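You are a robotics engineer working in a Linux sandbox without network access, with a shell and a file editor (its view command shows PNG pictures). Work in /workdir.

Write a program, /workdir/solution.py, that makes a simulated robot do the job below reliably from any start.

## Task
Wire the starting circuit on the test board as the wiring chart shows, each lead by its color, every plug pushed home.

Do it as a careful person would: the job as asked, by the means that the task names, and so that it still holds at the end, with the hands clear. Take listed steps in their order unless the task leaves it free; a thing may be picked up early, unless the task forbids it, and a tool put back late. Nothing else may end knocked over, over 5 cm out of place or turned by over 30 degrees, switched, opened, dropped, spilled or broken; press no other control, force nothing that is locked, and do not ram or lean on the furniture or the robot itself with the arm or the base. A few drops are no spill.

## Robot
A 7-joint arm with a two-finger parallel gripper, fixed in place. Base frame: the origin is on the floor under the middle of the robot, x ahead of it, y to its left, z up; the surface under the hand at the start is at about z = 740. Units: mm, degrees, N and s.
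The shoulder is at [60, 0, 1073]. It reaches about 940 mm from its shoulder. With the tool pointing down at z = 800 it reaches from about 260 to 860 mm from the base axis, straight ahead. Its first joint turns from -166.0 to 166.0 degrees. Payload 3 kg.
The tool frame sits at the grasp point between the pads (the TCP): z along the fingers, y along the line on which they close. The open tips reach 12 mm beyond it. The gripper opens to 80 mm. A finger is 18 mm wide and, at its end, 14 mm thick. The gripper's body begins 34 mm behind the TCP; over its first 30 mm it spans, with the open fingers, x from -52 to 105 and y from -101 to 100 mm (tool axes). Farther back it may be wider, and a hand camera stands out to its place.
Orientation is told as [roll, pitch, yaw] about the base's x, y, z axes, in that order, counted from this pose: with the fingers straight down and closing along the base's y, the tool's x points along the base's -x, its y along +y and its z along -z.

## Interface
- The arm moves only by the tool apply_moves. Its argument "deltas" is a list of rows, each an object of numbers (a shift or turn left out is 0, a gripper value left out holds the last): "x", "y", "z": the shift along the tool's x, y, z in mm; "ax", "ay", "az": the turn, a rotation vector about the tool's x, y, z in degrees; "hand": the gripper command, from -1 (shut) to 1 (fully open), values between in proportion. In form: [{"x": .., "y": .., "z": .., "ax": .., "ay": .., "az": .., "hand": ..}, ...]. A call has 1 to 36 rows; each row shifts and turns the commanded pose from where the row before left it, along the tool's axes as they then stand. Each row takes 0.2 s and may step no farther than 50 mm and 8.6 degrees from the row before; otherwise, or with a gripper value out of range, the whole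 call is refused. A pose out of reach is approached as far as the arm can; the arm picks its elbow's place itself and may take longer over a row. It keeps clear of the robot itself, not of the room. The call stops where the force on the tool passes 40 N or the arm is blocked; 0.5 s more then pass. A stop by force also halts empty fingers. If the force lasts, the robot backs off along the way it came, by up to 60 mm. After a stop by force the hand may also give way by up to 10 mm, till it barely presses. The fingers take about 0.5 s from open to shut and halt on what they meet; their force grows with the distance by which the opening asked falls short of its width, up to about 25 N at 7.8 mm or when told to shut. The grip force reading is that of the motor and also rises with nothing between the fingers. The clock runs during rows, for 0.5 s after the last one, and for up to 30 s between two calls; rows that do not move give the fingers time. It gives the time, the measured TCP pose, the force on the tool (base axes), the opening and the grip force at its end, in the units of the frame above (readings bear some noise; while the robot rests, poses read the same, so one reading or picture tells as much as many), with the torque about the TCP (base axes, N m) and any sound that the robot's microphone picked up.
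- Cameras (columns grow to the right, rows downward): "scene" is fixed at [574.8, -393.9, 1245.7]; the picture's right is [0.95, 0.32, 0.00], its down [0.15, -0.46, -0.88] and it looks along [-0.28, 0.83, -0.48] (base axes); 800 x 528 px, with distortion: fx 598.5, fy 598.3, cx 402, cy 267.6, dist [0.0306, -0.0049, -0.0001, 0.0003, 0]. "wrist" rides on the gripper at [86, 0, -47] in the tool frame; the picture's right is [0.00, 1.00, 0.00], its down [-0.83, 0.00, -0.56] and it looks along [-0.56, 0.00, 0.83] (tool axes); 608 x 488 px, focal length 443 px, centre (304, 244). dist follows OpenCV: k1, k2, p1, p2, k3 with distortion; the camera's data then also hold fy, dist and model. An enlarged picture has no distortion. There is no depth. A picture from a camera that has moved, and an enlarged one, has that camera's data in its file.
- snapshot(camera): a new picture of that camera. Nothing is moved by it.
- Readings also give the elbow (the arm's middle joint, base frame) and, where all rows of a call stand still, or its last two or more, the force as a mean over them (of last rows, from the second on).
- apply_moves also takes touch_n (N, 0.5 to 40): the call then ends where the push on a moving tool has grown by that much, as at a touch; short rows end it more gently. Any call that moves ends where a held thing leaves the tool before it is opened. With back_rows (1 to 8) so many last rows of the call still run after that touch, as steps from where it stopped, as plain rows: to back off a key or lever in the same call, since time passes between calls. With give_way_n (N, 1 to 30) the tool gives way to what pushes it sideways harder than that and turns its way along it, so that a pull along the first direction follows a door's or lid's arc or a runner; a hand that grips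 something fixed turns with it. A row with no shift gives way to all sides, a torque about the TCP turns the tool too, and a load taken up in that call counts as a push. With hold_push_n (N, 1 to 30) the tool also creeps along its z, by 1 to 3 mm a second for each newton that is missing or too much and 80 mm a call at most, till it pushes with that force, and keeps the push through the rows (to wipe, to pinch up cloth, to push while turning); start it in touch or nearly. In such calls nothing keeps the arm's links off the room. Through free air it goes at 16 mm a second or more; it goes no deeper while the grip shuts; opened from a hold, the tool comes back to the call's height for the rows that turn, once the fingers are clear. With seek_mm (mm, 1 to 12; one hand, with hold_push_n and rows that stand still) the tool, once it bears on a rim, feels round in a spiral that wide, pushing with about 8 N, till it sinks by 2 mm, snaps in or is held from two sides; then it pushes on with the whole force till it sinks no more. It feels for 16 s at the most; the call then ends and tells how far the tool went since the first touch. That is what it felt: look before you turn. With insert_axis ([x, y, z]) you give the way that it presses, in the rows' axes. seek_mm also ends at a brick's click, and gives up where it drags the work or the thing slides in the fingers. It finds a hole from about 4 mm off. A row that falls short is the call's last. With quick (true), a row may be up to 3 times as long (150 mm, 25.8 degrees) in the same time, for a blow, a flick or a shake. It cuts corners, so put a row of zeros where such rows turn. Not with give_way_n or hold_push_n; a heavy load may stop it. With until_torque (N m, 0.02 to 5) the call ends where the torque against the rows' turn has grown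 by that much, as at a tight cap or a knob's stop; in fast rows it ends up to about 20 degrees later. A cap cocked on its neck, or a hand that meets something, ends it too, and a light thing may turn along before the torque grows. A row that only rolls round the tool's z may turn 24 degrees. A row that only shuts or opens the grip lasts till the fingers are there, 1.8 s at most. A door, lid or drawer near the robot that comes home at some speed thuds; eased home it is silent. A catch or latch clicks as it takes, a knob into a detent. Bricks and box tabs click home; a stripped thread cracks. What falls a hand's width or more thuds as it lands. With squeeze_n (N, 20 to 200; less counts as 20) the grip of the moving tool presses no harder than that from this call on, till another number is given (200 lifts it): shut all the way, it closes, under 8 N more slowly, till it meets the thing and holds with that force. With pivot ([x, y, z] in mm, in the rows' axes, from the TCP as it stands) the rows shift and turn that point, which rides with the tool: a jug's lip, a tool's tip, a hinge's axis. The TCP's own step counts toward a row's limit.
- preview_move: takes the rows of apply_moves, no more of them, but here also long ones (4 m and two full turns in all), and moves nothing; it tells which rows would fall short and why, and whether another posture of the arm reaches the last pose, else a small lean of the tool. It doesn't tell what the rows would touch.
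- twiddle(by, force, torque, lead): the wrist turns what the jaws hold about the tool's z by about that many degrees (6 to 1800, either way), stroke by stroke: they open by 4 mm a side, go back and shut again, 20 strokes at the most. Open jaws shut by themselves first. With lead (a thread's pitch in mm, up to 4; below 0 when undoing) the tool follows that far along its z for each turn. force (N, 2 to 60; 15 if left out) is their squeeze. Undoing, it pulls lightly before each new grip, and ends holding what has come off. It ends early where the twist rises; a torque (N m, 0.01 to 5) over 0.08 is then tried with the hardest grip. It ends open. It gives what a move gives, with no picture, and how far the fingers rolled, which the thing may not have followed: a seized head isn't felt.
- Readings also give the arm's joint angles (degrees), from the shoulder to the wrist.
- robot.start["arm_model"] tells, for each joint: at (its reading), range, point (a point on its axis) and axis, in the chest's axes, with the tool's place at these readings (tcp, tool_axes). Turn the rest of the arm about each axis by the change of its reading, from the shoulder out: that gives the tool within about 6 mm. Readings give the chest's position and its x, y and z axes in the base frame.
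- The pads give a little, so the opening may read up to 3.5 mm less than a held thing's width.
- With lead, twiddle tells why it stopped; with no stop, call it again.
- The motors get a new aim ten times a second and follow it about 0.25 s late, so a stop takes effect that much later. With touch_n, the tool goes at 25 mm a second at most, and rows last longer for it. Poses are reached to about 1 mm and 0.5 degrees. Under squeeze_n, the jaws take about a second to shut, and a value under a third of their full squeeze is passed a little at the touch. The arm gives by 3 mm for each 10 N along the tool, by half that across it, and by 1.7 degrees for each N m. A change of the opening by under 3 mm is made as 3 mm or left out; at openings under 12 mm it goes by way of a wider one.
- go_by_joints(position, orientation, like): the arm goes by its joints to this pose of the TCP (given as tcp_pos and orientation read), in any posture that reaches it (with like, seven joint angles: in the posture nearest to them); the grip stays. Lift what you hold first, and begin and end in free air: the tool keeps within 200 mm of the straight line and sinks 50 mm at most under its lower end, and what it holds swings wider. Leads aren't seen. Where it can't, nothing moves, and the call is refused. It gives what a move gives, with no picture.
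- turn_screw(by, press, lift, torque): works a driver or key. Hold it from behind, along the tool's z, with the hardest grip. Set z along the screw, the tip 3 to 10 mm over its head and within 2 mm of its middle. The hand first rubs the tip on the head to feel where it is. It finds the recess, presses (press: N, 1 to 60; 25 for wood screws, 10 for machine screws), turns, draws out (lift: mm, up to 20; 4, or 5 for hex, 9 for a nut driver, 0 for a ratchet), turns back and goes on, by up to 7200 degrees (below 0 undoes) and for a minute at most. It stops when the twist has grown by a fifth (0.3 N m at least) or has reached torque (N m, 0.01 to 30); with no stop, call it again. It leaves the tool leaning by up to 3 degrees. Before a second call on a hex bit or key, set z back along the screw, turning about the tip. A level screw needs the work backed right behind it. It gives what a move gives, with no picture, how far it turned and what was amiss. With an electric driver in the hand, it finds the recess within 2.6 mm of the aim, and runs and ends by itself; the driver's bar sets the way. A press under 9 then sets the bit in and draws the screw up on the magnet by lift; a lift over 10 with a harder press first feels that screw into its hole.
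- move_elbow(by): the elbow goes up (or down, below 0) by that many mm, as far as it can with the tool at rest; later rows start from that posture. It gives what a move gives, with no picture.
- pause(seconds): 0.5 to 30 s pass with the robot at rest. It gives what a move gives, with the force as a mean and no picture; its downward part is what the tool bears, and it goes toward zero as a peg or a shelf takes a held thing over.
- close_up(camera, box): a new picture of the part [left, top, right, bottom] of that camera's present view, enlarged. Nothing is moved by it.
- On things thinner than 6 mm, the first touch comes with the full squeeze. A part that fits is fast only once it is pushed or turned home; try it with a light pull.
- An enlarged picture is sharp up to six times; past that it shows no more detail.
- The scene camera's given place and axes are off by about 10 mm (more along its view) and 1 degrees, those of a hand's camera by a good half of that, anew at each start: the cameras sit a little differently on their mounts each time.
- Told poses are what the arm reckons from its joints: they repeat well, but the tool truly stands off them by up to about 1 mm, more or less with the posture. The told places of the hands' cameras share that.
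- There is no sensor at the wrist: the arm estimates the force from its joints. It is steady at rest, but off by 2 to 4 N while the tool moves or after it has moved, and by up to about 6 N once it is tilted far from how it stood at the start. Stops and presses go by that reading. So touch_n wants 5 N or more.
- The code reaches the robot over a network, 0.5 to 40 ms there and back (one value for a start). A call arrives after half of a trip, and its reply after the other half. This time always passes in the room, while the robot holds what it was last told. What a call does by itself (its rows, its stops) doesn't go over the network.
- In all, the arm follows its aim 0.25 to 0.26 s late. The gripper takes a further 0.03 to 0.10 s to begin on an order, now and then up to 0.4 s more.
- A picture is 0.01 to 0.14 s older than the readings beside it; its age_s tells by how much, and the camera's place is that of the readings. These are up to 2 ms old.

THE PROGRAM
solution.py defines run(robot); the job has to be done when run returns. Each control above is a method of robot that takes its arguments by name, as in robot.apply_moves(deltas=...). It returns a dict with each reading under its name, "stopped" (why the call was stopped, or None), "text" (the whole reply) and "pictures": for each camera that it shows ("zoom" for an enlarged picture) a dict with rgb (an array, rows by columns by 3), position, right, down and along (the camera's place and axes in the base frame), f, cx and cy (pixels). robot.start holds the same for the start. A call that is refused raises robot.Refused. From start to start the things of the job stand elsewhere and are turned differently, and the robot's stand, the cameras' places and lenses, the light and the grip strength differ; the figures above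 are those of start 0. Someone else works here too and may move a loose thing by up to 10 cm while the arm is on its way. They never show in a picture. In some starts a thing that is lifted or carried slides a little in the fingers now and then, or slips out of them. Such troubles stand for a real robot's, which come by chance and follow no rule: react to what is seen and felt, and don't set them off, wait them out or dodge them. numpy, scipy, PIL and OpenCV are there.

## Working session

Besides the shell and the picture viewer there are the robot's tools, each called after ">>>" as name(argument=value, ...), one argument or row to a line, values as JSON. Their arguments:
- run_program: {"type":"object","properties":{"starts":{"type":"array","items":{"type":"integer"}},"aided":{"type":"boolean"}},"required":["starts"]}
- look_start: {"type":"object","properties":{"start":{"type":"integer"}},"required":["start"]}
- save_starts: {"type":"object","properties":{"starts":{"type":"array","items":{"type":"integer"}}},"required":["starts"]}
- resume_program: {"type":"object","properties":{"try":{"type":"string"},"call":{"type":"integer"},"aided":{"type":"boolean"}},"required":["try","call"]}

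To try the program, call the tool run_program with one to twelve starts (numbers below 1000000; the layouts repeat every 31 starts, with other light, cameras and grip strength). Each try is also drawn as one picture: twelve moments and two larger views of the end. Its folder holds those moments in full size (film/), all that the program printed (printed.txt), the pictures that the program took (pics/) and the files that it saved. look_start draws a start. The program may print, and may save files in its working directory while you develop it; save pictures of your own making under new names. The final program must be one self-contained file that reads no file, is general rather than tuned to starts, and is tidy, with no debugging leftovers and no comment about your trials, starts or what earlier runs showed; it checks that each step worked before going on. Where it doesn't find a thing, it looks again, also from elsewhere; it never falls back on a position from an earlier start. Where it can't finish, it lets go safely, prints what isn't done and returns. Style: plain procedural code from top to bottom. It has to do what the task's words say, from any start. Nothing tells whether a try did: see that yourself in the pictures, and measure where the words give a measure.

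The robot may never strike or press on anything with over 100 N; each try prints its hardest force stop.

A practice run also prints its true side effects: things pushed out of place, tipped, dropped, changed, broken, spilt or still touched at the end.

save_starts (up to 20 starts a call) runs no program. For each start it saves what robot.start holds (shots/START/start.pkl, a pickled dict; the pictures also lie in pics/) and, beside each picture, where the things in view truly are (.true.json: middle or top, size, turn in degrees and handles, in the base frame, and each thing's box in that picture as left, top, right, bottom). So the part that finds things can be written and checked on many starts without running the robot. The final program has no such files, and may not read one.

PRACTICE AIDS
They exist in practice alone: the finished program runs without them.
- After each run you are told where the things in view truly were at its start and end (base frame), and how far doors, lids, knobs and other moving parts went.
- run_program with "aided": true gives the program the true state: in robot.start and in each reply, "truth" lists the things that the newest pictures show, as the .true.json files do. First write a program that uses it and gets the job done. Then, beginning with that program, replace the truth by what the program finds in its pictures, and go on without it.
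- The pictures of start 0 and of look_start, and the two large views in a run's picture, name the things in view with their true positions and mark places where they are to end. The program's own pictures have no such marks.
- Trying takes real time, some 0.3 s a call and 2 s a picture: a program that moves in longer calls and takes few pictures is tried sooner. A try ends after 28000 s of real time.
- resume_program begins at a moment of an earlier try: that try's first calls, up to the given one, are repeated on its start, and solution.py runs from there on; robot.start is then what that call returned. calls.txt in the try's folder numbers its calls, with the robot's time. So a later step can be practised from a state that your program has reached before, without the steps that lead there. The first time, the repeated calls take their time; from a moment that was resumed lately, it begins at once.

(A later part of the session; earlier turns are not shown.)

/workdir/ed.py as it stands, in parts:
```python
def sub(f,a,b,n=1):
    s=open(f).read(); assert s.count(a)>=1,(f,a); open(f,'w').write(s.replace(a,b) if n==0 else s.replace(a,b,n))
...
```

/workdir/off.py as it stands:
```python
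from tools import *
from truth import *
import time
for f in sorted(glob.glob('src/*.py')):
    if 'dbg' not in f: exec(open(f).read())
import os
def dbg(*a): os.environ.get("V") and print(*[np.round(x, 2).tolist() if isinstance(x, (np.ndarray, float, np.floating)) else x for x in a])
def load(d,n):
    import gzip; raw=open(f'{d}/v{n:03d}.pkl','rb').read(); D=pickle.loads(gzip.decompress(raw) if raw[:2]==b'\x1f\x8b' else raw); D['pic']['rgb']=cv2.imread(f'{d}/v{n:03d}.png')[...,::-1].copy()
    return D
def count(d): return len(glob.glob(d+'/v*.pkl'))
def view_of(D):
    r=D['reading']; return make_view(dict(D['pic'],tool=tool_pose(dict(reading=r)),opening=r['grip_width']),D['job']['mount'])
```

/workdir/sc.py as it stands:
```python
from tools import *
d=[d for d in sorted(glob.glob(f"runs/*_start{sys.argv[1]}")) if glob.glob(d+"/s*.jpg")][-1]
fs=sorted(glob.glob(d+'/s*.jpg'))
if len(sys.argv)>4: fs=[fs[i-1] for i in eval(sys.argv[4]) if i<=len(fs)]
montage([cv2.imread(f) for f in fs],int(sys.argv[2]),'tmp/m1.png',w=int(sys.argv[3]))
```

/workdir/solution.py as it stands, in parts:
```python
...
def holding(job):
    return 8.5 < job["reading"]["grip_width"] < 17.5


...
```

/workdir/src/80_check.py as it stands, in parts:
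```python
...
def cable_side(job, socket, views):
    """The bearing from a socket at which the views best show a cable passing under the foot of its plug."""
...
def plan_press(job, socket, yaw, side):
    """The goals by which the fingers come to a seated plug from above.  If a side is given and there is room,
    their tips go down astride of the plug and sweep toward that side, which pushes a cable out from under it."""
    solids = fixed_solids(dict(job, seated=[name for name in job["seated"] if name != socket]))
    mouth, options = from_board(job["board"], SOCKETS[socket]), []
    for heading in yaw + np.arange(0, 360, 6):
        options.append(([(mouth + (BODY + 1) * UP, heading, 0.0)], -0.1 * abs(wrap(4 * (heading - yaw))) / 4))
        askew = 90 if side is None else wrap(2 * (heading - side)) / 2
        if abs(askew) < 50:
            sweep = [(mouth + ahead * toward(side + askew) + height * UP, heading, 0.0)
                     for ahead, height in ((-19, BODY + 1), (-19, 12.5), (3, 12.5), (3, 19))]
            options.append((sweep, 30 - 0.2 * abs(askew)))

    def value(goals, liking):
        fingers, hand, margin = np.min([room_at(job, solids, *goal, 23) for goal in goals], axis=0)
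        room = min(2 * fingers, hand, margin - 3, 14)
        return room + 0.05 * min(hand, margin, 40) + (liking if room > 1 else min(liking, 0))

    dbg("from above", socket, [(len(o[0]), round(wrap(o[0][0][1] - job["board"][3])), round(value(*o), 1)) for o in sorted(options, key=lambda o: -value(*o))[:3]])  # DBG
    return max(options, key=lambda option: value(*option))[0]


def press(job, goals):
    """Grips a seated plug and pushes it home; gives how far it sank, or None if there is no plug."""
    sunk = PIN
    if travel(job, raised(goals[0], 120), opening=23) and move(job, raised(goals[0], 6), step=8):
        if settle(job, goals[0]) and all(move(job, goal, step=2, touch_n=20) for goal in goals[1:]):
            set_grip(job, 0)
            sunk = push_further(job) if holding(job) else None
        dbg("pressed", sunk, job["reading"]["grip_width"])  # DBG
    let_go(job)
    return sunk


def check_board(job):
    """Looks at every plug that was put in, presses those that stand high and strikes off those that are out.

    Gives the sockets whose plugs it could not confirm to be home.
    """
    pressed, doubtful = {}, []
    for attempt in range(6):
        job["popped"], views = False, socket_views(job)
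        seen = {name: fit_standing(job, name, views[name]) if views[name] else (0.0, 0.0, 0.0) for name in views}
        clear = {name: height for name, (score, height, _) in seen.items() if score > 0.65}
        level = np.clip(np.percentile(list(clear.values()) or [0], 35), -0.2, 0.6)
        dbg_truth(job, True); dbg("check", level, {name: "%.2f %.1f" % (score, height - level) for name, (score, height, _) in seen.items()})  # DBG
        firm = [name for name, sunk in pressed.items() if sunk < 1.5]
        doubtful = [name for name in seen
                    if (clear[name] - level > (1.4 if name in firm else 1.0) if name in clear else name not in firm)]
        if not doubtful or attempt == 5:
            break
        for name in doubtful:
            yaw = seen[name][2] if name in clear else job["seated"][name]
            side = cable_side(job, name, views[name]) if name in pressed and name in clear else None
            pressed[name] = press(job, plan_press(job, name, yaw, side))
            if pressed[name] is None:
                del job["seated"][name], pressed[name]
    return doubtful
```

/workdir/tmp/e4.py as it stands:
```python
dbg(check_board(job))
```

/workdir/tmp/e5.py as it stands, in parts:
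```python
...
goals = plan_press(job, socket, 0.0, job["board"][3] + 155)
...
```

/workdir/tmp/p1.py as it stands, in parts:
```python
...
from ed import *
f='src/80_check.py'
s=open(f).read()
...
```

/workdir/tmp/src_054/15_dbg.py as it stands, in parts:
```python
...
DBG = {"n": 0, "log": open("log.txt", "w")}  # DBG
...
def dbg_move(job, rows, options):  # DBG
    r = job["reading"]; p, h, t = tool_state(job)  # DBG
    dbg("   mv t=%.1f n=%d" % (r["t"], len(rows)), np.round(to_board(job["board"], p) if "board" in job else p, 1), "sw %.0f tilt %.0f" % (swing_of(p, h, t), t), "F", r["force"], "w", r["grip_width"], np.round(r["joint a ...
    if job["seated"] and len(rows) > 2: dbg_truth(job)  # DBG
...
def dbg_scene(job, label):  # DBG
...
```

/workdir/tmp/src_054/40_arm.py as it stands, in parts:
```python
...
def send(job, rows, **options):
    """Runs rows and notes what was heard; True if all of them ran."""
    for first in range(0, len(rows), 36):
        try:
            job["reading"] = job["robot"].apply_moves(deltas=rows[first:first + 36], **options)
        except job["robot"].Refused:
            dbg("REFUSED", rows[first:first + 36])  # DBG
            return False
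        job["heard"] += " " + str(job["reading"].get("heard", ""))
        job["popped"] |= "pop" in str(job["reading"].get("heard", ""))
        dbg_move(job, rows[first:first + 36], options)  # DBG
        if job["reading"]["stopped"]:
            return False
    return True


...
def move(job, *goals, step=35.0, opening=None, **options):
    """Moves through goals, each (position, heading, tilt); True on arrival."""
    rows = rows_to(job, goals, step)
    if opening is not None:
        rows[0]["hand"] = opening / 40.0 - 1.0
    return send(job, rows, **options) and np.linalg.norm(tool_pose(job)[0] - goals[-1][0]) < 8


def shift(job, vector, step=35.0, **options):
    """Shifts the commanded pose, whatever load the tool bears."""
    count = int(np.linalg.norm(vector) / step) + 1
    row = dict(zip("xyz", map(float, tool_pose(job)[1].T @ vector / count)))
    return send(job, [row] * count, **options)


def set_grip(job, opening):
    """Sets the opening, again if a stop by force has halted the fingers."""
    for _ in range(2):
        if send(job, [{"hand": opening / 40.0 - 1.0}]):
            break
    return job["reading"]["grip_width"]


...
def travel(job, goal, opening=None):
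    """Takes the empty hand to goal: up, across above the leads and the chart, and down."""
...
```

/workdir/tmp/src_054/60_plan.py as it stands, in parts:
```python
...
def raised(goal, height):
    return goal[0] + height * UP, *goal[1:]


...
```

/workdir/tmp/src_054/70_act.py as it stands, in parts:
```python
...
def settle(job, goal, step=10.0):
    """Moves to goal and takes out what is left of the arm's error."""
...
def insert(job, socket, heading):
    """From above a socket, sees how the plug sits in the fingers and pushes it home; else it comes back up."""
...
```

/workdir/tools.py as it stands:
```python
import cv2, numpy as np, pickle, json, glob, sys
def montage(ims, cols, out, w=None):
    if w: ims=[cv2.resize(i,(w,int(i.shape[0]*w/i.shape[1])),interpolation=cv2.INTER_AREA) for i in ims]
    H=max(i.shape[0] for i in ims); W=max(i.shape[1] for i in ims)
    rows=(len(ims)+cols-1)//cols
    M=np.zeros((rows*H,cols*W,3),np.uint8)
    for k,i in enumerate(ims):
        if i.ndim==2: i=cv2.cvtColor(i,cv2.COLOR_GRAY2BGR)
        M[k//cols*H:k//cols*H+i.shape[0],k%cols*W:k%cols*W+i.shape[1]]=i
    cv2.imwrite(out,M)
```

```bash
cd /workdir && d=$(ls -d runs/*_start72 | tail -1); grep -v -E "zoom|pic" $d/log.txt | cut -c1-200 | tail -9; python sc.py 72 2 700
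```

```text
   mv t=1081.1 n=1 [38.0, -54.5, 244.7] sw 56 tilt 0 F [0.2, 0.8, -1.5] w 23.0 [58, -14, 0, 148, 0, 46, -50]  
   mv t=1082.0 n=2 [37.6, -53.3, 189.9] sw 56 tilt 0 F [1.0, 0.2, -0.1] w 23.0 [57, -7, 1, 150, 0, 37, -50]  
   mv t=1085.5 n=15 [37.8, -52.5, 70.3] sw 56 tilt -0 F [0.8, -0.2, 0.8] w 23.0 [56, 13, 1, 151, -1, 16, -50]  
   mv t=1087.7 n=8 [37.9, -53.5, 56.3] sw 56 tilt -0 F [1.3, -0.1, 2.6] w 23.0 [56, 15, 1, 151, -2, 14, -49]  
down [1.6, -0.1, 2.5] [-0.1, 0.06, 0.06]
   mv t=1090.4 n=5 [30.5, -49.9, 56.4] sw 56 tilt -0 F [0.3, -3.2, 1.3] w 23.0 [57, 16, 2, 150, -1, 14, -48]  
swept 0.4 [0.5, -2.7, 1.5] [0.18, 0.02, 0.01]
   mv t=1092.8 n=7 [27.4, -48.6, 56.7] sw 55 tilt -0 F [0.1, -1.3, 0.4] w 23.0 [57, 16, 2, 149, -2, 14, -48]  stopped in row 4: the force on the tool passed its limit at 40 N (the readings are from af
swept [0.1, -1.2, -0.2] [-0.09, -0.12, 0.05]
```

View /workdir/tmp/m1.png

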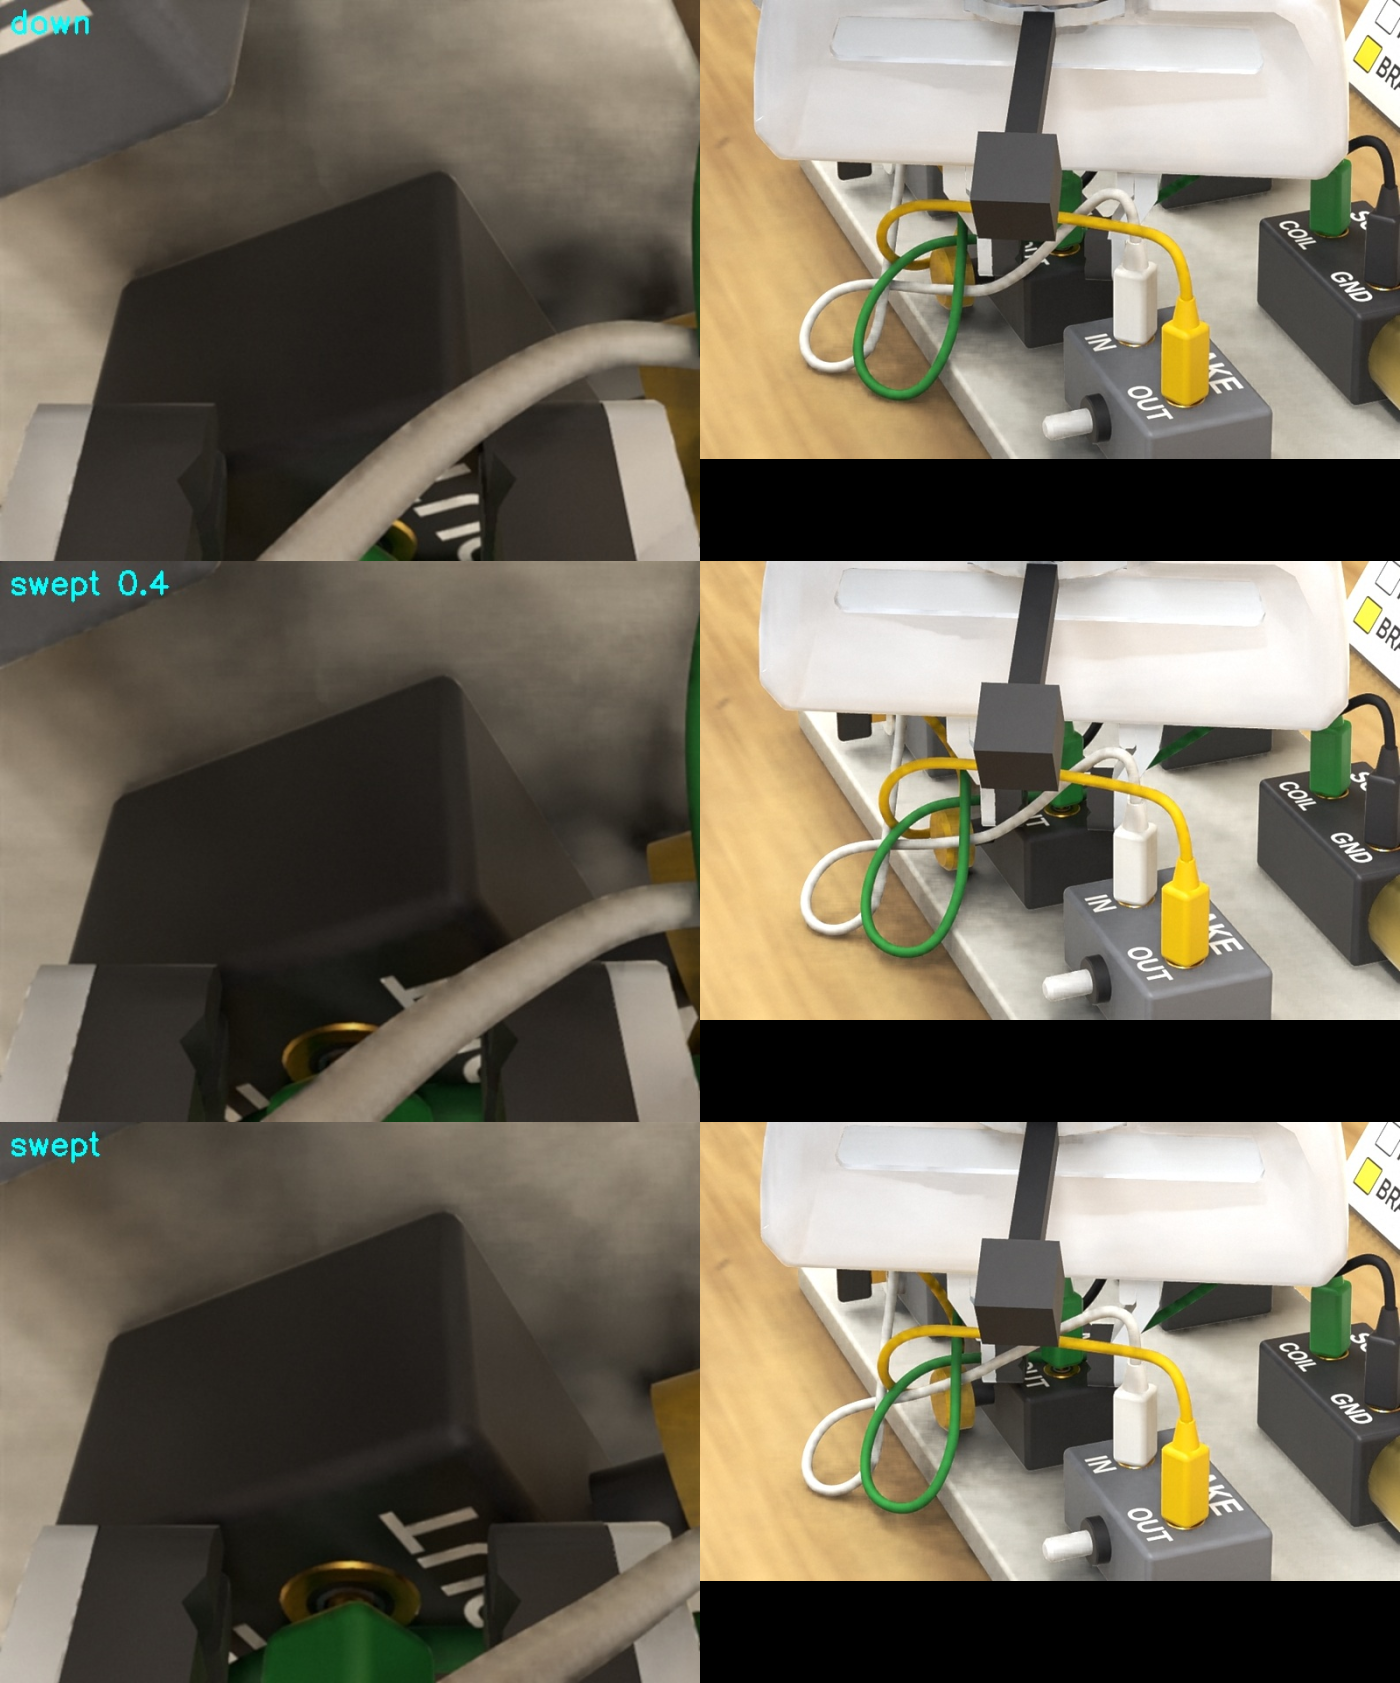

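```bash
cd /workdir && cat > tmp/p2.py <<'E'
import sys; sys.path.insert(0,'.')
from ed import *
f='src/80_check.py'
sub(f,'''    if travel(job, raised(goals[0], 120), opening=23) and move(job, raised(goals[0], 6), step=8):
        if settle(job, goals[0]) and all(move(job, goal, step=2, touch_n=20) for goal in goals[1:]):
            set_grip(job, 0)
''','''    if travel(job, raised(goals[0], 120), opening=22) and move(job, goals[0], step=8):
        for leg in np.diff([goal[0] for goal in goals], axis=0):
            shift(job, leg, step=1.5, touch_n=25)
        if settle(job, goals[-1], 3.0):
            set_grip(job, 0)
''')
sub(f,'(3, 12.5), (3, 19))]','(3, 12.5), (1, 19))]')
sub(f,'''    for attempt in range(6):
''','''    for veer in (0, 0, 30, -30, 15, -15, None):
''')
sub(f,'attempt == 5','veer is None')
sub(f,'side = cable_side(job, name, views[name]) if','side = cable_side(job, name, views[name]) + veer if')
E
python tmp/p2.py; python mkres.py runs/044_start72 135 "$(cat tmp/e4.py)"; cat > tmp/pl.sh <<'E'
d=$(ls -d runs/*_start$1 | tail -1); awk '/^(cable side|from above)/{print substr($0,1,130); p=/^from/} /^   mv/&&p&&$0!~/ 2[0-9][0-9]\.[0-9]\]| 1[0-9][0-9]\.[0-9]\]/{print substr($0,1,170)} /^pressed/{print; p=0} /^check/{print substr($0,1,260)} /^\[|hooked|stuck/{print}' $d/log.txt
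E
```

```text
(no output)
```

>>> resume_program(
  try="043_start72",
  call=700,
)

```text
start 72: the program ran to its end; ended at 1367 s after 358 calls; force stops 0; side effects: none; picture: runs/058_start72/film.png
truly, at the start (base frame, mm): red jumper lead middle [158.0, 714.0, 743.0]; red bullet plug middle [53.0, 642.0, 746.0], turned -46.0 degrees; red bullet plug middle [83.0, 610.0, 746.0], turned -46.0 degrees; white jumper lead middle [576.0, 251.0, 743.0]; white bullet plug middle [477.0, 170.0, 746.0], turned -41.0 degrees; white bullet plug middle [510.0, 141.0, 746.0], turned -41.0 degrees; yellow jumper lead middle [110.0, 591.0, 743.0]; yellow bullet plug middle [1.0, 524.0, 746.0], turned -48.0 degrees; yellow bullet plug middle [30.0, 491.0, 746.0], turned -48.0 degrees; green jumper lead middle [7.0, 655.0, 743.0]; green bullet plug middle [-112.0, 626.0, 746.0], turned -77.0 degrees; green bullet plug middle [-102.0, 583.0, 746.0], turned -77.0 degrees; black jumper lead middle [427.0, 226.0, 743.0]; black bullet plug middle [300.0, 230.0, 746.0], turned -86.0 degrees; black bullet plug middle [306.0, 188.0, 746.0], turned -82.0 degrees; wiring chart middle [501.0, 571.0, 873.0], turned -47.0 degrees
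truly, at the end (base frame, mm): red jumper lead middle [208.0, 445.0, 884.0]; red bullet plug middle [247.0, 539.0, 813.0], turned -84.0 degrees; red bullet plug middle [172.0, 487.0, 791.0], turned 154.0 degrees; white jumper lead middle [237.0, 365.0, 796.0]; white bullet plug middle [330.0, 329.0, 791.0], turned 178.0 degrees; white bullet plug middle [202.0, 457.0, 791.0], turned -91.0 degrees; yellow jumper lead middle [257.0, 359.0, 814.0]; yellow bullet plug middle [360.0, 299.0, 791.0], turned 70.0 degrees; yellow bullet plug middle [251.0, 408.0, 791.0], turned -141.0 degrees; green jumper lead middle [273.0, 368.0, 798.0]; green bullet plug middle [281.0, 378.0, 791.0], turned -50.0 degrees; green bullet plug middle [367.0, 419.0, 797.0], turned 81.0 degrees; black jumper lead middle [297.0, 440.0, 824.0]; black bullet plug middle [277.0, 509.0, 813.0], turned 0.0 degrees; black bullet plug middle [397.0, 389.0, 797.0], turned 84.0 degrees; wiring chart middle [501.0, 571.0, 873.0], turned -47.0 degrees
```

```bash
cd /workdir && sh tmp/pl.sh 72; python mkres.py runs/025_start15 $(ls runs/025_start15/v*.pkl | wc -l) "$(cat tmp/e4.py)"
```

```text
check 0.13 {'BRAKE IN': '0.76 0.5', 'KEY S': '0.76 0.4', 'SOLENOID COIL': '0.84 0.0', 'BLADE OUT': '0.79 2.4', 'BRAKE OUT': '0.75 -0.3', 'BLADE IN': '0.81 -0.0', 'KEY B': '0.82 0.1', 'BATTERY +': '0.83 0.1', 'SOLENOID GND': '0.82 -0.2', 'BATTERY -': '0.81 -0.4
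from above BLADE OUT [(1, -167, np.float64(15.3)), (1, 13, np.float64(15.3)), (1, 103, np.float64(15.2))]
   mv t=1144.5 n=16 [20.0, -44.7, 71.5] sw -86 tilt -0 F [1.0, 0.1, 2.9] w 21.9 [58, 14, 2, 149, -2, 17, 94]  
   mv t=1145.3 n=1 [21.2, -45.0, 70.2] sw -86 tilt 1 F [0.8, -0.1, 1.9] w 21.9 [57, 14, 3, 149, -1, 17, 92]  
   mv t=1146.2 n=1 [21.0, -44.8, 70.8] sw -86 tilt 0 F [-0.1, 0.6, 3.2] w 11.2 [57, 14, 3, 149, -1, 17, 92]  
   mv t=1147.9 n=6 [20.7, -44.9, 69.8] sw -86 tilt 0 F [0.2, -2.4, 17.7] w 11.2 [57, 14, 2, 149, -1, 17, 93]  
   mv t=1149.1 n=3 [20.8, -44.8, 69.8] sw -86 tilt 0 F [0.5, 0.9, 3.3] w 11.2 [57, 14, 2, 149, -1, 17, 92]  
pressed 1.0 11.2
check 0.2 {'BRAKE IN': '0.80 0.3', 'KEY S': '0.78 0.1', 'SOLENOID COIL': '0.86 0.2', 'BLADE OUT': '0.75 2.2', 'BRAKE OUT': '0.84 -0.0', 'BLADE IN': '0.80 0.0', 'KEY B': '0.79 -0.1', 'BATTERY +': '0.83 -0.0', 'SOLENOID GND': '0.84 0.0', 'BATTERY -': '0.76 -0.4'
cable side BLADE OUT 165.21 0.36
from above BLADE OUT [(4, -12, np.float64(32.1)), (4, -18, np.float64(32.0)), (4, 174, np.float64(30.9))]
   mv t=1221.6 n=16 [39.9, -49.1, 71.0] sw 72 tilt 0 F [1.2, 0.4, 1.2] w 21.6 [82, 14, -21, 150, 16, 17, -77]  
   mv t=1224.1 n=10 [39.1, -47.9, 60.3] sw 72 tilt -0 F [-2.1, -1.3, 9.6] w 21.6 [80, 16, -18, 150, 19, 15, -79]  
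   mv t=1227.7 n=15 [21.4, -44.2, 59.4] sw 69 tilt -0 F [4.1, -11.0, 11.3] w 21.2 [81, 17, -18, 148, 18, 16, -76]  
   mv t=1229.2 n=5 [19.3, -44.3, 62.9] sw 69 tilt 0 F [2.2, -1.9, -0.9] w 21.6 [82, 17, -18, 148, 18, 17, -76]  
   mv t=1229.9 n=1 [20.3, -44.8, 63.2] sw 69 tilt -0 F [1.3, -0.8, -0.5] w 21.6 [82, 16, -18, 148, 18, 17, -76]  
   mv t=1230.6 n=1 [20.3, -44.8, 62.7] sw 69 tilt -0 F [1.0, -1.4, 0.9] w 21.6 [81, 17, -18, 148, 18, 17, -76]  
   mv t=1231.6 n=1 [20.5, -44.8, 62.7] sw 69 tilt -0 F [0.9, -1.8, 2.8] w 15.1 [81, 17, -18, 148, 18, 17, -76]  
   mv t=1233.3 n=6 [20.6, -44.7, 62.1] sw 69 tilt -0 F [-1.9, -6.6, 19.4] w 15.1 [81, 17, -18, 148, 18, 17, -76]  
   mv t=1234.4 n=3 [20.5, -44.8, 62.3] sw 69 tilt -0 F [0.3, -2.2, 3.7] w 15.1 [81, 17, -18, 148, 18, 17, -76]  
pressed 0.6 15.1
check 0.22 {'BRAKE IN': '0.77 0.2', 'KEY S': '0.74 0.3', 'SOLENOID COIL': '0.83 -0.0', 'BLADE OUT': '0.81 3.3', 'BRAKE OUT': '0.85 -0.0', 'BLADE IN': '0.84 0.1', 'KEY B': '0.79 -0.0', 'BATTERY +': '0.82 0.1', 'SOLENOID GND': '0.84 -0.0', 'BATTERY -': '0.75 0.1
cable side BLADE OUT 175.21 0.26
from above BLADE OUT [(4, -154, np.float64(34.5)), (4, 26, np.float64(34.5)), (4, -160, np.float64(33.7))]
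   mv t=1314.8 n=16 [38.8, -36.7, 70.2] sw -71 tilt 0 F [0.9, 1.4, 0.0] w 21.8 [63, 15, -5, 148, 4, 18, 74]  
   mv t=1317.3 n=10 [38.4, -36.6, 56.9] sw -71 tilt 0 F [-0.4, 0.3, -0.8] w 21.8 [63, 17, -5, 147, 5, 16, 73]  
   mv t=1320.8 n=15 [18.5, -46.0, 56.9] sw -73 tilt 0 F [1.6, -0.4, 0.8] w 21.8 [65, 16, -4, 148, 5, 16, 76]  
   mv t=1322.4 n=5 [19.8, -45.5, 63.5] sw -73 tilt 0 F [-0.9, 1.6, -1.9] w 21.8 [65, 15, -4, 148, 4, 16, 76]  
   mv t=1323.1 n=1 [20.0, -45.6, 62.3] sw -72 tilt 0 F [-0.4, 0.5, -1.0] w 21.8 [65, 16, -4, 148, 4, 16, 76]  
   mv t=1324.7 n=1 [20.1, -45.6, 62.4] sw -72 tilt 0 F [-0.7, 1.2, -1.1] w 15.6 [65, 16, -4, 148, 4, 16, 76]  
   mv t=1326.4 n=6 [20.0, -45.4, 59.2] sw -72 tilt 0 F [-2.2, -1.8, 11.6] w 15.6 [65, 16, -4, 148, 4, 16, 75]  
   mv t=1327.6 n=3 [20.0, -45.3, 59.1] sw -72 tilt 0 F [-3.6, -4.5, 19.1] w 15.6 [65, 16, -4, 148, 5, 16, 75]  
   mv t=1328.7 n=3 [20.0, -45.3, 59.2] sw -72 tilt 0 F [-0.5, 1.3, 0.9] w 15.6 [65, 16, -4, 148, 4, 16, 75]  
pressed 3.3 15.6
check 0.17 {'BRAKE IN': '0.77 0.1', 'KEY S': '0.73 0.2', 'SOLENOID COIL': '0.85 0.3', 'BLADE OUT': '0.81 0.1', 'BRAKE OUT': '0.84 -0.5', 'BLADE IN': '0.85 -0.0', 'KEY B': '0.80 -0.0', 'BATTERY +': '0.84 0.0', 'SOLENOID GND': '0.84 0.1', 'BATTERY -': '0.81 -0.0
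[]
```

>>> resume_program(
  try="025_start15",
  call=1986,
)

```text
start 15: the program ran to its end; ended at 2977 s after 273 calls; force stops 0; side effects: none; picture: runs/059_start15/film.png
truly, at the start (base frame, mm): red jumper lead middle [435.0, 433.0, 743.0]; red bullet plug middle [319.0, 423.0, 746.0], turned -69.0 degrees; red bullet plug middle [309.0, 378.0, 746.0], turned -73.0 degrees; white jumper lead middle [593.0, -363.0, 743.0]; white bullet plug middle [497.0, -280.0, 746.0], turned -121.0 degrees; white bullet plug middle [474.0, -318.0, 746.0], turned -121.0 degrees; yellow jumper lead middle [504.0, 287.0, 743.0]; yellow bullet plug middle [398.0, 337.0, 746.0], turned -122.0 degrees; yellow bullet plug middle [375.0, 300.0, 746.0], turned -122.0 degrees; green jumper lead middle [494.0, 500.0, 743.0]; green bullet plug middle [356.0, 502.0, 746.0], turned -84.0 degrees; green bullet plug middle [387.0, 478.0, 746.0], turned -100.0 degrees; black jumper lead middle [433.0, -228.0, 743.0]; black bullet plug middle [328.0, -164.0, 746.0], turned -120.0 degrees; black bullet plug middle [306.0, -202.0, 746.0], turned -120.0 degrees; wiring chart middle [755.0, -39.0, 873.0], turned -85.0 degrees
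truly, at the end (base frame, mm): red jumper lead middle [411.0, 169.0, 822.0]; red bullet plug middle [416.0, 223.0, 791.0], turned 20.0 degrees; red bullet plug middle [506.0, 206.0, 813.0], turned -80.0 degrees; white jumper lead middle [472.0, 118.0, 831.0]; white bullet plug middle [416.0, 181.0, 791.0], turned -43.0 degrees; white bullet plug middle [416.0, -1.0, 791.0], turned 79.0 degrees; yellow jumper lead middle [376.0, 43.0, 794.0]; yellow bullet plug middle [416.0, 111.0, 791.0], turned 0.0 degrees; yellow bullet plug middle [416.0, -43.0, 791.0], turned 50.0 degrees; green jumper lead middle [417.0, 95.0, 803.0]; green bullet plug middle [506.0, 36.0, 797.0], turned 69.0 degrees; green bullet plug middle [416.0, 69.0, 791.0], turned -80.0 degrees; black jumper lead middle [494.0, 61.0, 825.0]; black bullet plug middle [506.0, -6.0, 797.0], turned 76.0 degrees; black bullet plug middle [506.0, 164.0, 813.0], turned 47.0 degrees; wiring chart middle [755.0, -39.0, 873.0], turned -85.0 degrees
```

```bash
cd /workdir && sh tmp/pl.sh 15
```

```text
check -0.2 {'KEY S': '0.79 0.2', 'BRAKE IN': '0.79 0.3', 'SOLENOID COIL': '0.83 0.2', 'BLADE OUT': '0.82 -0.7', 'BRAKE OUT': '0.85 -0.2', 'BLADE IN': '0.82 -0.0', 'KEY B': '0.84 0.0', 'BATTERY +': '0.83 -0.0', 'SOLENOID GND': '0.80 -0.4', 'BATTERY -': '0.72 2.
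from above BATTERY - [(1, -139, np.float64(15.2)), (1, 41, np.float64(15.2)), (1, -49, np.float64(15.2))]
   mv t=2846.5 n=16 [-73.3, 44.8, 92.9] sw -67 tilt -0 F [1.9, -2.8, -0.9] w 22.1 [13, 14, 7, 142, -4, 24, 72]  
   mv t=2847.2 n=1 [-73.7, 45.0, 91.9] sw -66 tilt -0 F [1.7, -3.1, -0.7] w 22.1 [13, 14, 7, 142, -4, 24, 72]  
   mv t=2847.9 n=1 [-74.0, 45.0, 92.3] sw -67 tilt -0 F [1.5, -2.7, -0.9] w 22.1 [13, 14, 7, 142, -4, 24, 72]  
   mv t=2848.8 n=1 [-73.7, 45.0, 93.3] sw -67 tilt -0 F [1.3, -3.0, -1.4] w 11.3 [13, 14, 7, 142, -4, 24, 72]  
   mv t=2850.5 n=6 [-74.0, 45.4, 91.6] sw -67 tilt -0 F [-2.9, -4.8, 11.5] w 11.3 [13, 14, 7, 142, -4, 24, 72]  
   mv t=2851.4 n=2 [-74.0, 45.3, 91.7] sw -67 tilt -0 F [1.1, -3.4, -0.9] w 11.3 [13, 14, 7, 142, -4, 24, 72]  
pressed 1.7 11.3
check 0.0 {'KEY S': '0.80 0.6', 'BRAKE IN': '0.79 0.4', 'SOLENOID COIL': '0.82 0.1', 'BLADE OUT': '0.81 -0.6', 'BRAKE OUT': '0.85 -0.0', 'BLADE IN': '0.82 0.6', 'KEY B': '0.86 0.3', 'BATTERY +': '0.84 -0.0', 'SOLENOID GND': '0.79 -0.2', 'BATTERY -': '0.75 2.5'
cable side BATTERY - 140.04 0.46
from above BATTERY - [(4, -42, np.float64(34.0)), (4, -36, np.float64(33.8)), (4, -48, np.float64(32.8))]
   mv t=2919.4 n=16 [-60.6, 31.9, 92.1] sw 30 tilt 0 F [0.4, -2.9, -1.1] w 22.3 [12, 12, 6, 145, -3, 23, -26]  
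   mv t=2921.9 n=10 [-60.1, 31.9, 79.5] sw 30 tilt -0 F [1.4, -3.5, 1.5] w 22.3 [12, 14, 6, 145, -4, 20, -26]  
   mv t=2925.4 n=15 [-76.1, 46.4, 79.0] sw 29 tilt 0 F [-0.6, -3.2, 0.1] w 22.3 [14, 17, 6, 141, -4, 22, -24]  
   mv t=2926.9 n=5 [-75.4, 45.4, 84.8] sw 29 tilt -0 F [0.8, -2.5, -2.0] w 22.3 [13, 16, 6, 142, -4, 23, -24]  
   mv t=2927.6 n=1 [-74.7, 46.3, 84.8] sw 30 tilt -0 F [-0.6, -2.3, -1.8] w 22.3 [14, 16, 6, 142, -5, 23, -24]  
   mv t=2928.3 n=1 [-75.6, 45.5, 84.8] sw 30 tilt -0 F [0.3, -1.9, -1.3] w 22.3 [13, 16, 6, 142, -4, 23, -25]  
   mv t=2929.0 n=1 [-73.8, 45.5, 83.8] sw 29 tilt -0 F [0.3, -2.0, -1.4] w 22.3 [13, 16, 6, 142, -4, 23, -25]  
   mv t=2930.1 n=1 [-73.7, 45.9, 83.9] sw 29 tilt 0 F [0.0, -2.6, -1.1] w 11.5 [14, 16, 6, 142, -5, 23, -23]  
   mv t=2931.8 n=6 [-73.5, 45.7, 81.2] sw 29 tilt 0 F [-2.8, -3.8, 9.3] w 11.5 [14, 16, 6, 142, -5, 23, -23]  
   mv t=2932.7 n=2 [-73.5, 45.7, 81.1] sw 29 tilt 0 F [-5.1, -4.9, 16.1] w 11.5 [14, 16, 6, 142, -5, 22, -23]  
   mv t=2934.0 n=3 [-73.4, 45.7, 81.2] sw 29 tilt 0 F [1.2, -2.3, -4.3] w 11.5 [14, 16, 6, 142, -5, 23, -23]  
pressed 2.8 11.5
check -0.2 {'KEY S': '0.81 0.2', 'BRAKE IN': '0.80 0.5', 'SOLENOID COIL': '0.83 0.3', 'BLADE OUT': '0.84 -0.2', 'BRAKE OUT': '0.85 0.0', 'BLADE IN': '0.81 0.4', 'KEY B': '0.83 -0.2', 'BATTERY +': '0.82 -0.2', 'SOLENOID GND': '0.81 0.4', 'BATTERY -': '0.75 -0.3
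[]
```

```bash
cd /workdir
cat runs/0{27,31,38,42,44}_*/log.txt | grep "^   mv" | grep -oE "(stopped|ended)[^0-9]*[0-9]*:? ?[a-zA-Z ,']{0,60}" | sed -E 's/[0-9]+/N/g' | sort | uniq -c | sort -rn; grep -c "take: not seen" runs/0{27,31,38,42,44}_*/log.txt | tr '\n' ' '; cat res.py; ls runs/042_start62 | grep -v -E "^(s[0-9]|v[0-9])"; df -h . | tail -1
```

```text
     28 stopped in row N: the force on the tool changed by as much as was asked
     14 stopped in row N: the force on the tool passed its limit at 
      1 stopped in row N: the arm was blocked 
runs/027_start15/log.txt:1 runs/027_start18/log.txt:0 runs/027_start19/log.txt:0 runs/027_start20/log.txt:0 runs/027_start21/log.txt:1 runs/027_start6/log.txt:0 runs/031_start22/log.txt:0 runs/031_start23/log.txt:2 runs/031_start26/log.txt:0 runs/031_start27/log.txt:0 runs/031_start28/log.txt:0 runs/031_start29/log.txt:0 runs/031_start30/log.txt:0 runs/031_start50/log.txt:0 runs/038_start32/log.txt:1 runs/038_start54/log.txt:0 runs/038_start55/log.txt:0 runs/038_start56/log.txt:0 runs/038_start57/log.txt:0 runs/038_start59/log.txt:0 runs/042_start62/log.txt:0 runs/042_start63/log.txt:0 runs/042_start64/log.txt:0 runs/042_start65/log.txt:0 runs/042_start66/log.txt:0 runs/042_start67/log.txt:0 runs/042_start68/log.txt:0 runs/042_start69/log.txt:0 runs/042_start70/log.txt:0 runs/042_start71/log.txt:0 runs/044_start72/log.txt:0 runs/044_start75/log.txt:0 # res.py RUN : one line per start from the log
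import glob,sys,re,collections
for d in sorted(glob.glob(f'runs/{sys.argv[1]}_start*'),key=lambda d:int(d.split('start')[1])):
    L=open(d+'/log.txt').read(); out=[]; seen=''
    for l in L.split('\n'):
        if l.startswith('== wire'): out.append(' '+l.split()[2][0].upper()+('0' if "] [] t" in l else ''))
        elif l.startswith('probe'): out.append('!' if 'snap' in l else '.' if float(re.findall(r'-?\d+\.\d+',l)[2])>9 else 'j')
        elif l.startswith('shift'): out.append('N' if 'None' in l else 's')
        elif l.startswith('aside'): out.append('A' if 'None' not in l else '[noplace]')
        elif l.startswith('LIFT') and 'from above' not in seen: out.append('{'+l[5:].replace('SOLENOID ','')+'}')
        elif l.startswith('REFUSED'): out.append('[REFUSED]')
        elif l.startswith('CHART'): out.append('[CHART]')
        elif l.startswith('from above'): seen='from above'
        elif l.startswith('hooked'): out.append('[hook]')
        elif l.startswith('snag'): out.append('[snag]')
        elif l.startswith('check'): out.append(' C')
        elif l.startswith('pressed'): out.append('('+l[8:].strip().replace('SOLENOID ','').rsplit(' ',1)[0]+')')
        elif l.startswith('regrip'): out.append('r')
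        elif l.startswith('further') and 'from above' not in seen: out.append('+%.0f'%float(l.split()[1]) if 'snap' in l else '+no')
        elif l.startswith('unplug'): out.append('U')
        elif l.startswith('cable'): out.append('c')
        elif l.startswith('take: not'): out.append('?')
        elif l.startswith('take: miss'): out.append('m')
        elif l.startswith('hold') and float(l.split()[1])<=0.7: out.append('h')
        elif l.startswith('   mv'):
            if ' pop' in l: out.append('[pop]')
            if 'thud' in l: out.append('[thud]')
            m=re.search(r'(stopped|fell|left).*',l)
            if m: out.append('['+('F' if 'force' in m[0] else 'lost' if 'leav' in m[0] or 'left' in m[0] or 'held' in m[0] else m[0][:40])+']')
    print(d.split('start')[1].rjust(3),''.join(out),open(d+'/printed.txt').read().strip()[-80:].replace('All five leads are wired and every plug is home.','OK'))
calls.txt
film
film.png
log.txt
pics
printed.txt
solution.py
/dev/vda        252G   15G   68G  18% /
```

```bash
cd /workdir && cat runs/*/log.txt | grep "^   mv" | sed -E 's/.*\] +//' | sed -E 's/[0-9]+/N/g' | cut -c1-80 | sort | uniq -c | sort -rn | head -20; grep -l -i -E "held|leav|left" runs/*/log.txt | head -20; grep -h "^hold" runs/042*/log.txt runs/044*/log.txt | awk '{print $3}' | tr -d '[,' | sort -n | awk '{a[NR]=$1} END{print NR, a[1],a[2],a[3],a[int(NR/2)],a[NR-2],a[NR-1],a[NR]}'; cat src/55_hold.py
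```

```text
  39855 
    654 snap 
     57 stopped in row N: the force on the tool changed by as much as was asked; the com
     24 stopped in row N: the force on the tool passed its limit at N N (the readings ar
     24 pop 
      7 thud 
      4 pop stopped in row N: the force on the tool passed its limit at N N (the reading
      2 stopped in row N: the held thing left the tool; the commanded pose is now the me
      1 thud stopped in row N: the held thing left the tool; the commanded pose is now t
      1 stopped in row N: the arm was blocked (forearm on something outside); the comman
      1 pop, pop, pop 
runs/013_start0/log.txt
runs/013_start2/log.txt
runs/015_start0/log.txt
runs/015_start2/log.txt
runs/019_start0/log.txt
runs/019_start2/log.txt
runs/021_start5/log.txt
runs/024_start6/log.txt
runs/024_start8/log.txt
126 14.54 17.2 17.7 19.38 20.7 20.78 20.9


# ---------------------------------------------------------------- seeing the plug in the hand

# A hold tells where the root of the pin would be from the TCP if the plug sat straight (along the plug, across it
# and toward the camera), and by how much the plug has pitched, pin toward the camera, about the pads' middle.
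NOMINAL_HOLD = np.array([GRIP_BACK + BODY / 2, 0, -GRIP_RISE, 0])
PADS = np.array([3.0, 0, -GRIP_RISE])


def held_points(holds, points):
    """For each hold, where points of the plug, counted from the root of its pin, are in the tool's axes."""
    along, across, near = np.moveaxis(holds[:, None, :3] + points - PADS, 2, 0)
    cos, sin = np.cos(np.radians(holds[:, 3:])), np.sin(np.radians(holds[:, 3:]))
    return (np.stack([along * cos - near * sin, across, along * sin + near * cos], -1) + PADS) @ attitude(0, LEAN)


def held_outline(face_shows):
    """Points on the outline of a held plug and their outward directions; it differs if the body's end face shows."""
    rows = [(t, 2, 0, 0, 1) for t in np.arange(1.5, 7, 0.5)]
    rows += [(PIN - 2 + 2 * cos, 2 * sin, 0, cos, sin) for cos, sin, _ in map(toward, range(5, 96, 10))]
    rows += [(0, y, 1.8 if face_shows else 4.5, 1, 0) for y in np.arange(0.1, 1.6, 0.2)]
    rows += [(0, y, -4.5 if face_shows else 4.5, 1, 0) for y in np.arange(2.5, 4.1, 0.2)]
    rows += [(t, 6, 4.2, 0, 1) for t in np.arange(-6, -2, 0.4)]
    rows = np.vstack([rows, np.array(rows) * [1, -1, 1, 1, -1]])
    return rows[:, :3], np.column_stack([rows[:, 3:], np.zeros(len(rows))])


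def fit_hold(view):
    """How the plug sits in the fingers: (the share of its outline that shows sharply there, hold)."""
    image = cv2.GaussianBlur(log_colours(view), (0, 0), 0.001 * view["f"])
    position, axes = view["tool"]
    outlines = held_outline(False), held_outline(True)

    def best_of(holds, gap):
        def placed(points):
            return held_points(holds, points) @ axes.T + position

        root, tip = np.moveaxis(placed(np.array([(0, 0, 0), (PIN, 0, 0)])), 1, 0)
        face_shows = (((view["eye"] - root) * (tip - root)).sum(1) > 0)[:, None, None]
        points, normals = (np.where(face_shows, shown, hidden) for hidden, shown in zip(*outlines))
        steps = edge_steps(view, image, placed(points), placed(points + normals) - placed(points), gap)
        scores = np.sqrt(np.minimum(np.linalg.norm(steps, axis=2) / (0.2 + 1.33 * gap), 1.0)).mean(1)
        scores += 0.005 * np.minimum(holds[:, 3], 0)
        return scores.max(), holds[scores.argmax()]

    slid = [(along, across, 0, 0) for along in np.arange(-9, 10, 0.2) for across in np.arange(-2, 2.1, 0.2)]
    straight = best_of(NOMINAL_HOLD + slid, 0.35)
    tipped = [(along, across, 0, pitch) for along in np.arange(-2.5, 2.6, 0.12) for across in (-0.1, 0, 0.1)
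              for pitch in range(-16, 23, 2)]
    pitched = best_of(straight[1] + tipped, 0.15)
    return pitched if pitched[0] > 0.875 else (min(straight[0], 0.875), straight[1])
```

```bash
cd /workdir && cat >> src/15_dbg.py <<'E'
DROP = 0.0  # DBG
def dbg_drop(job, rows, options):  # DBG
    rng = DBG.setdefault("rng", np.random.default_rng(int(abs(job["board"][0] * 1000)) if "board" in job else 0)) if DROP and "circuit" in job else None  # DBG
    if rng is None or len(rows) < 6 or not holding(job) or job["reading"]["grip_force"] < 10 or DBG.get("drops", 0) >= 2: return False  # DBG
    if sum(np.linalg.norm([r.get(k, 0) for k in "xyz"]) for r in rows) < 60 or rng.random() > DROP: return False  # DBG
    DBG["drops"] = DBG.get("drops", 0) + 1; robot = job["robot"]  # DBG
    robot.apply_moves(deltas=rows[:rng.integers(2, min(len(rows), 36))]); robot.apply_moves(deltas=[{"hand": -0.2}]); robot.apply_moves(deltas=[{}] * 5)  # DBG
    job["reading"] = dict(robot.apply_moves(deltas=[{"hand": -1}]), stopped="INJECTED: the held thing left the tool")  # DBG
    dbg_move(job, rows, options); dbg_scene(job, "dropped")  # DBG
    return True  # DBG
E
python - <<'E'
import sys; sys.path.insert(0,'.')
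from ed import *
sub('src/40_arm.py','''    for first in range(0, len(rows), 36):
''','''    if dbg_drop(job, rows, options): return False  # DBG
    for first in range(0, len(rows), 36):
''')
E
cat src/*.py | sed 's/^DROP = 0.0/DROP = 0.1/' > solution.py; python -c "import ast;ast.parse(open('solution.py').read())"; rm -f runs/0{13,15,19,20,21}_*/v*.p*
```

```text
(no output)
```

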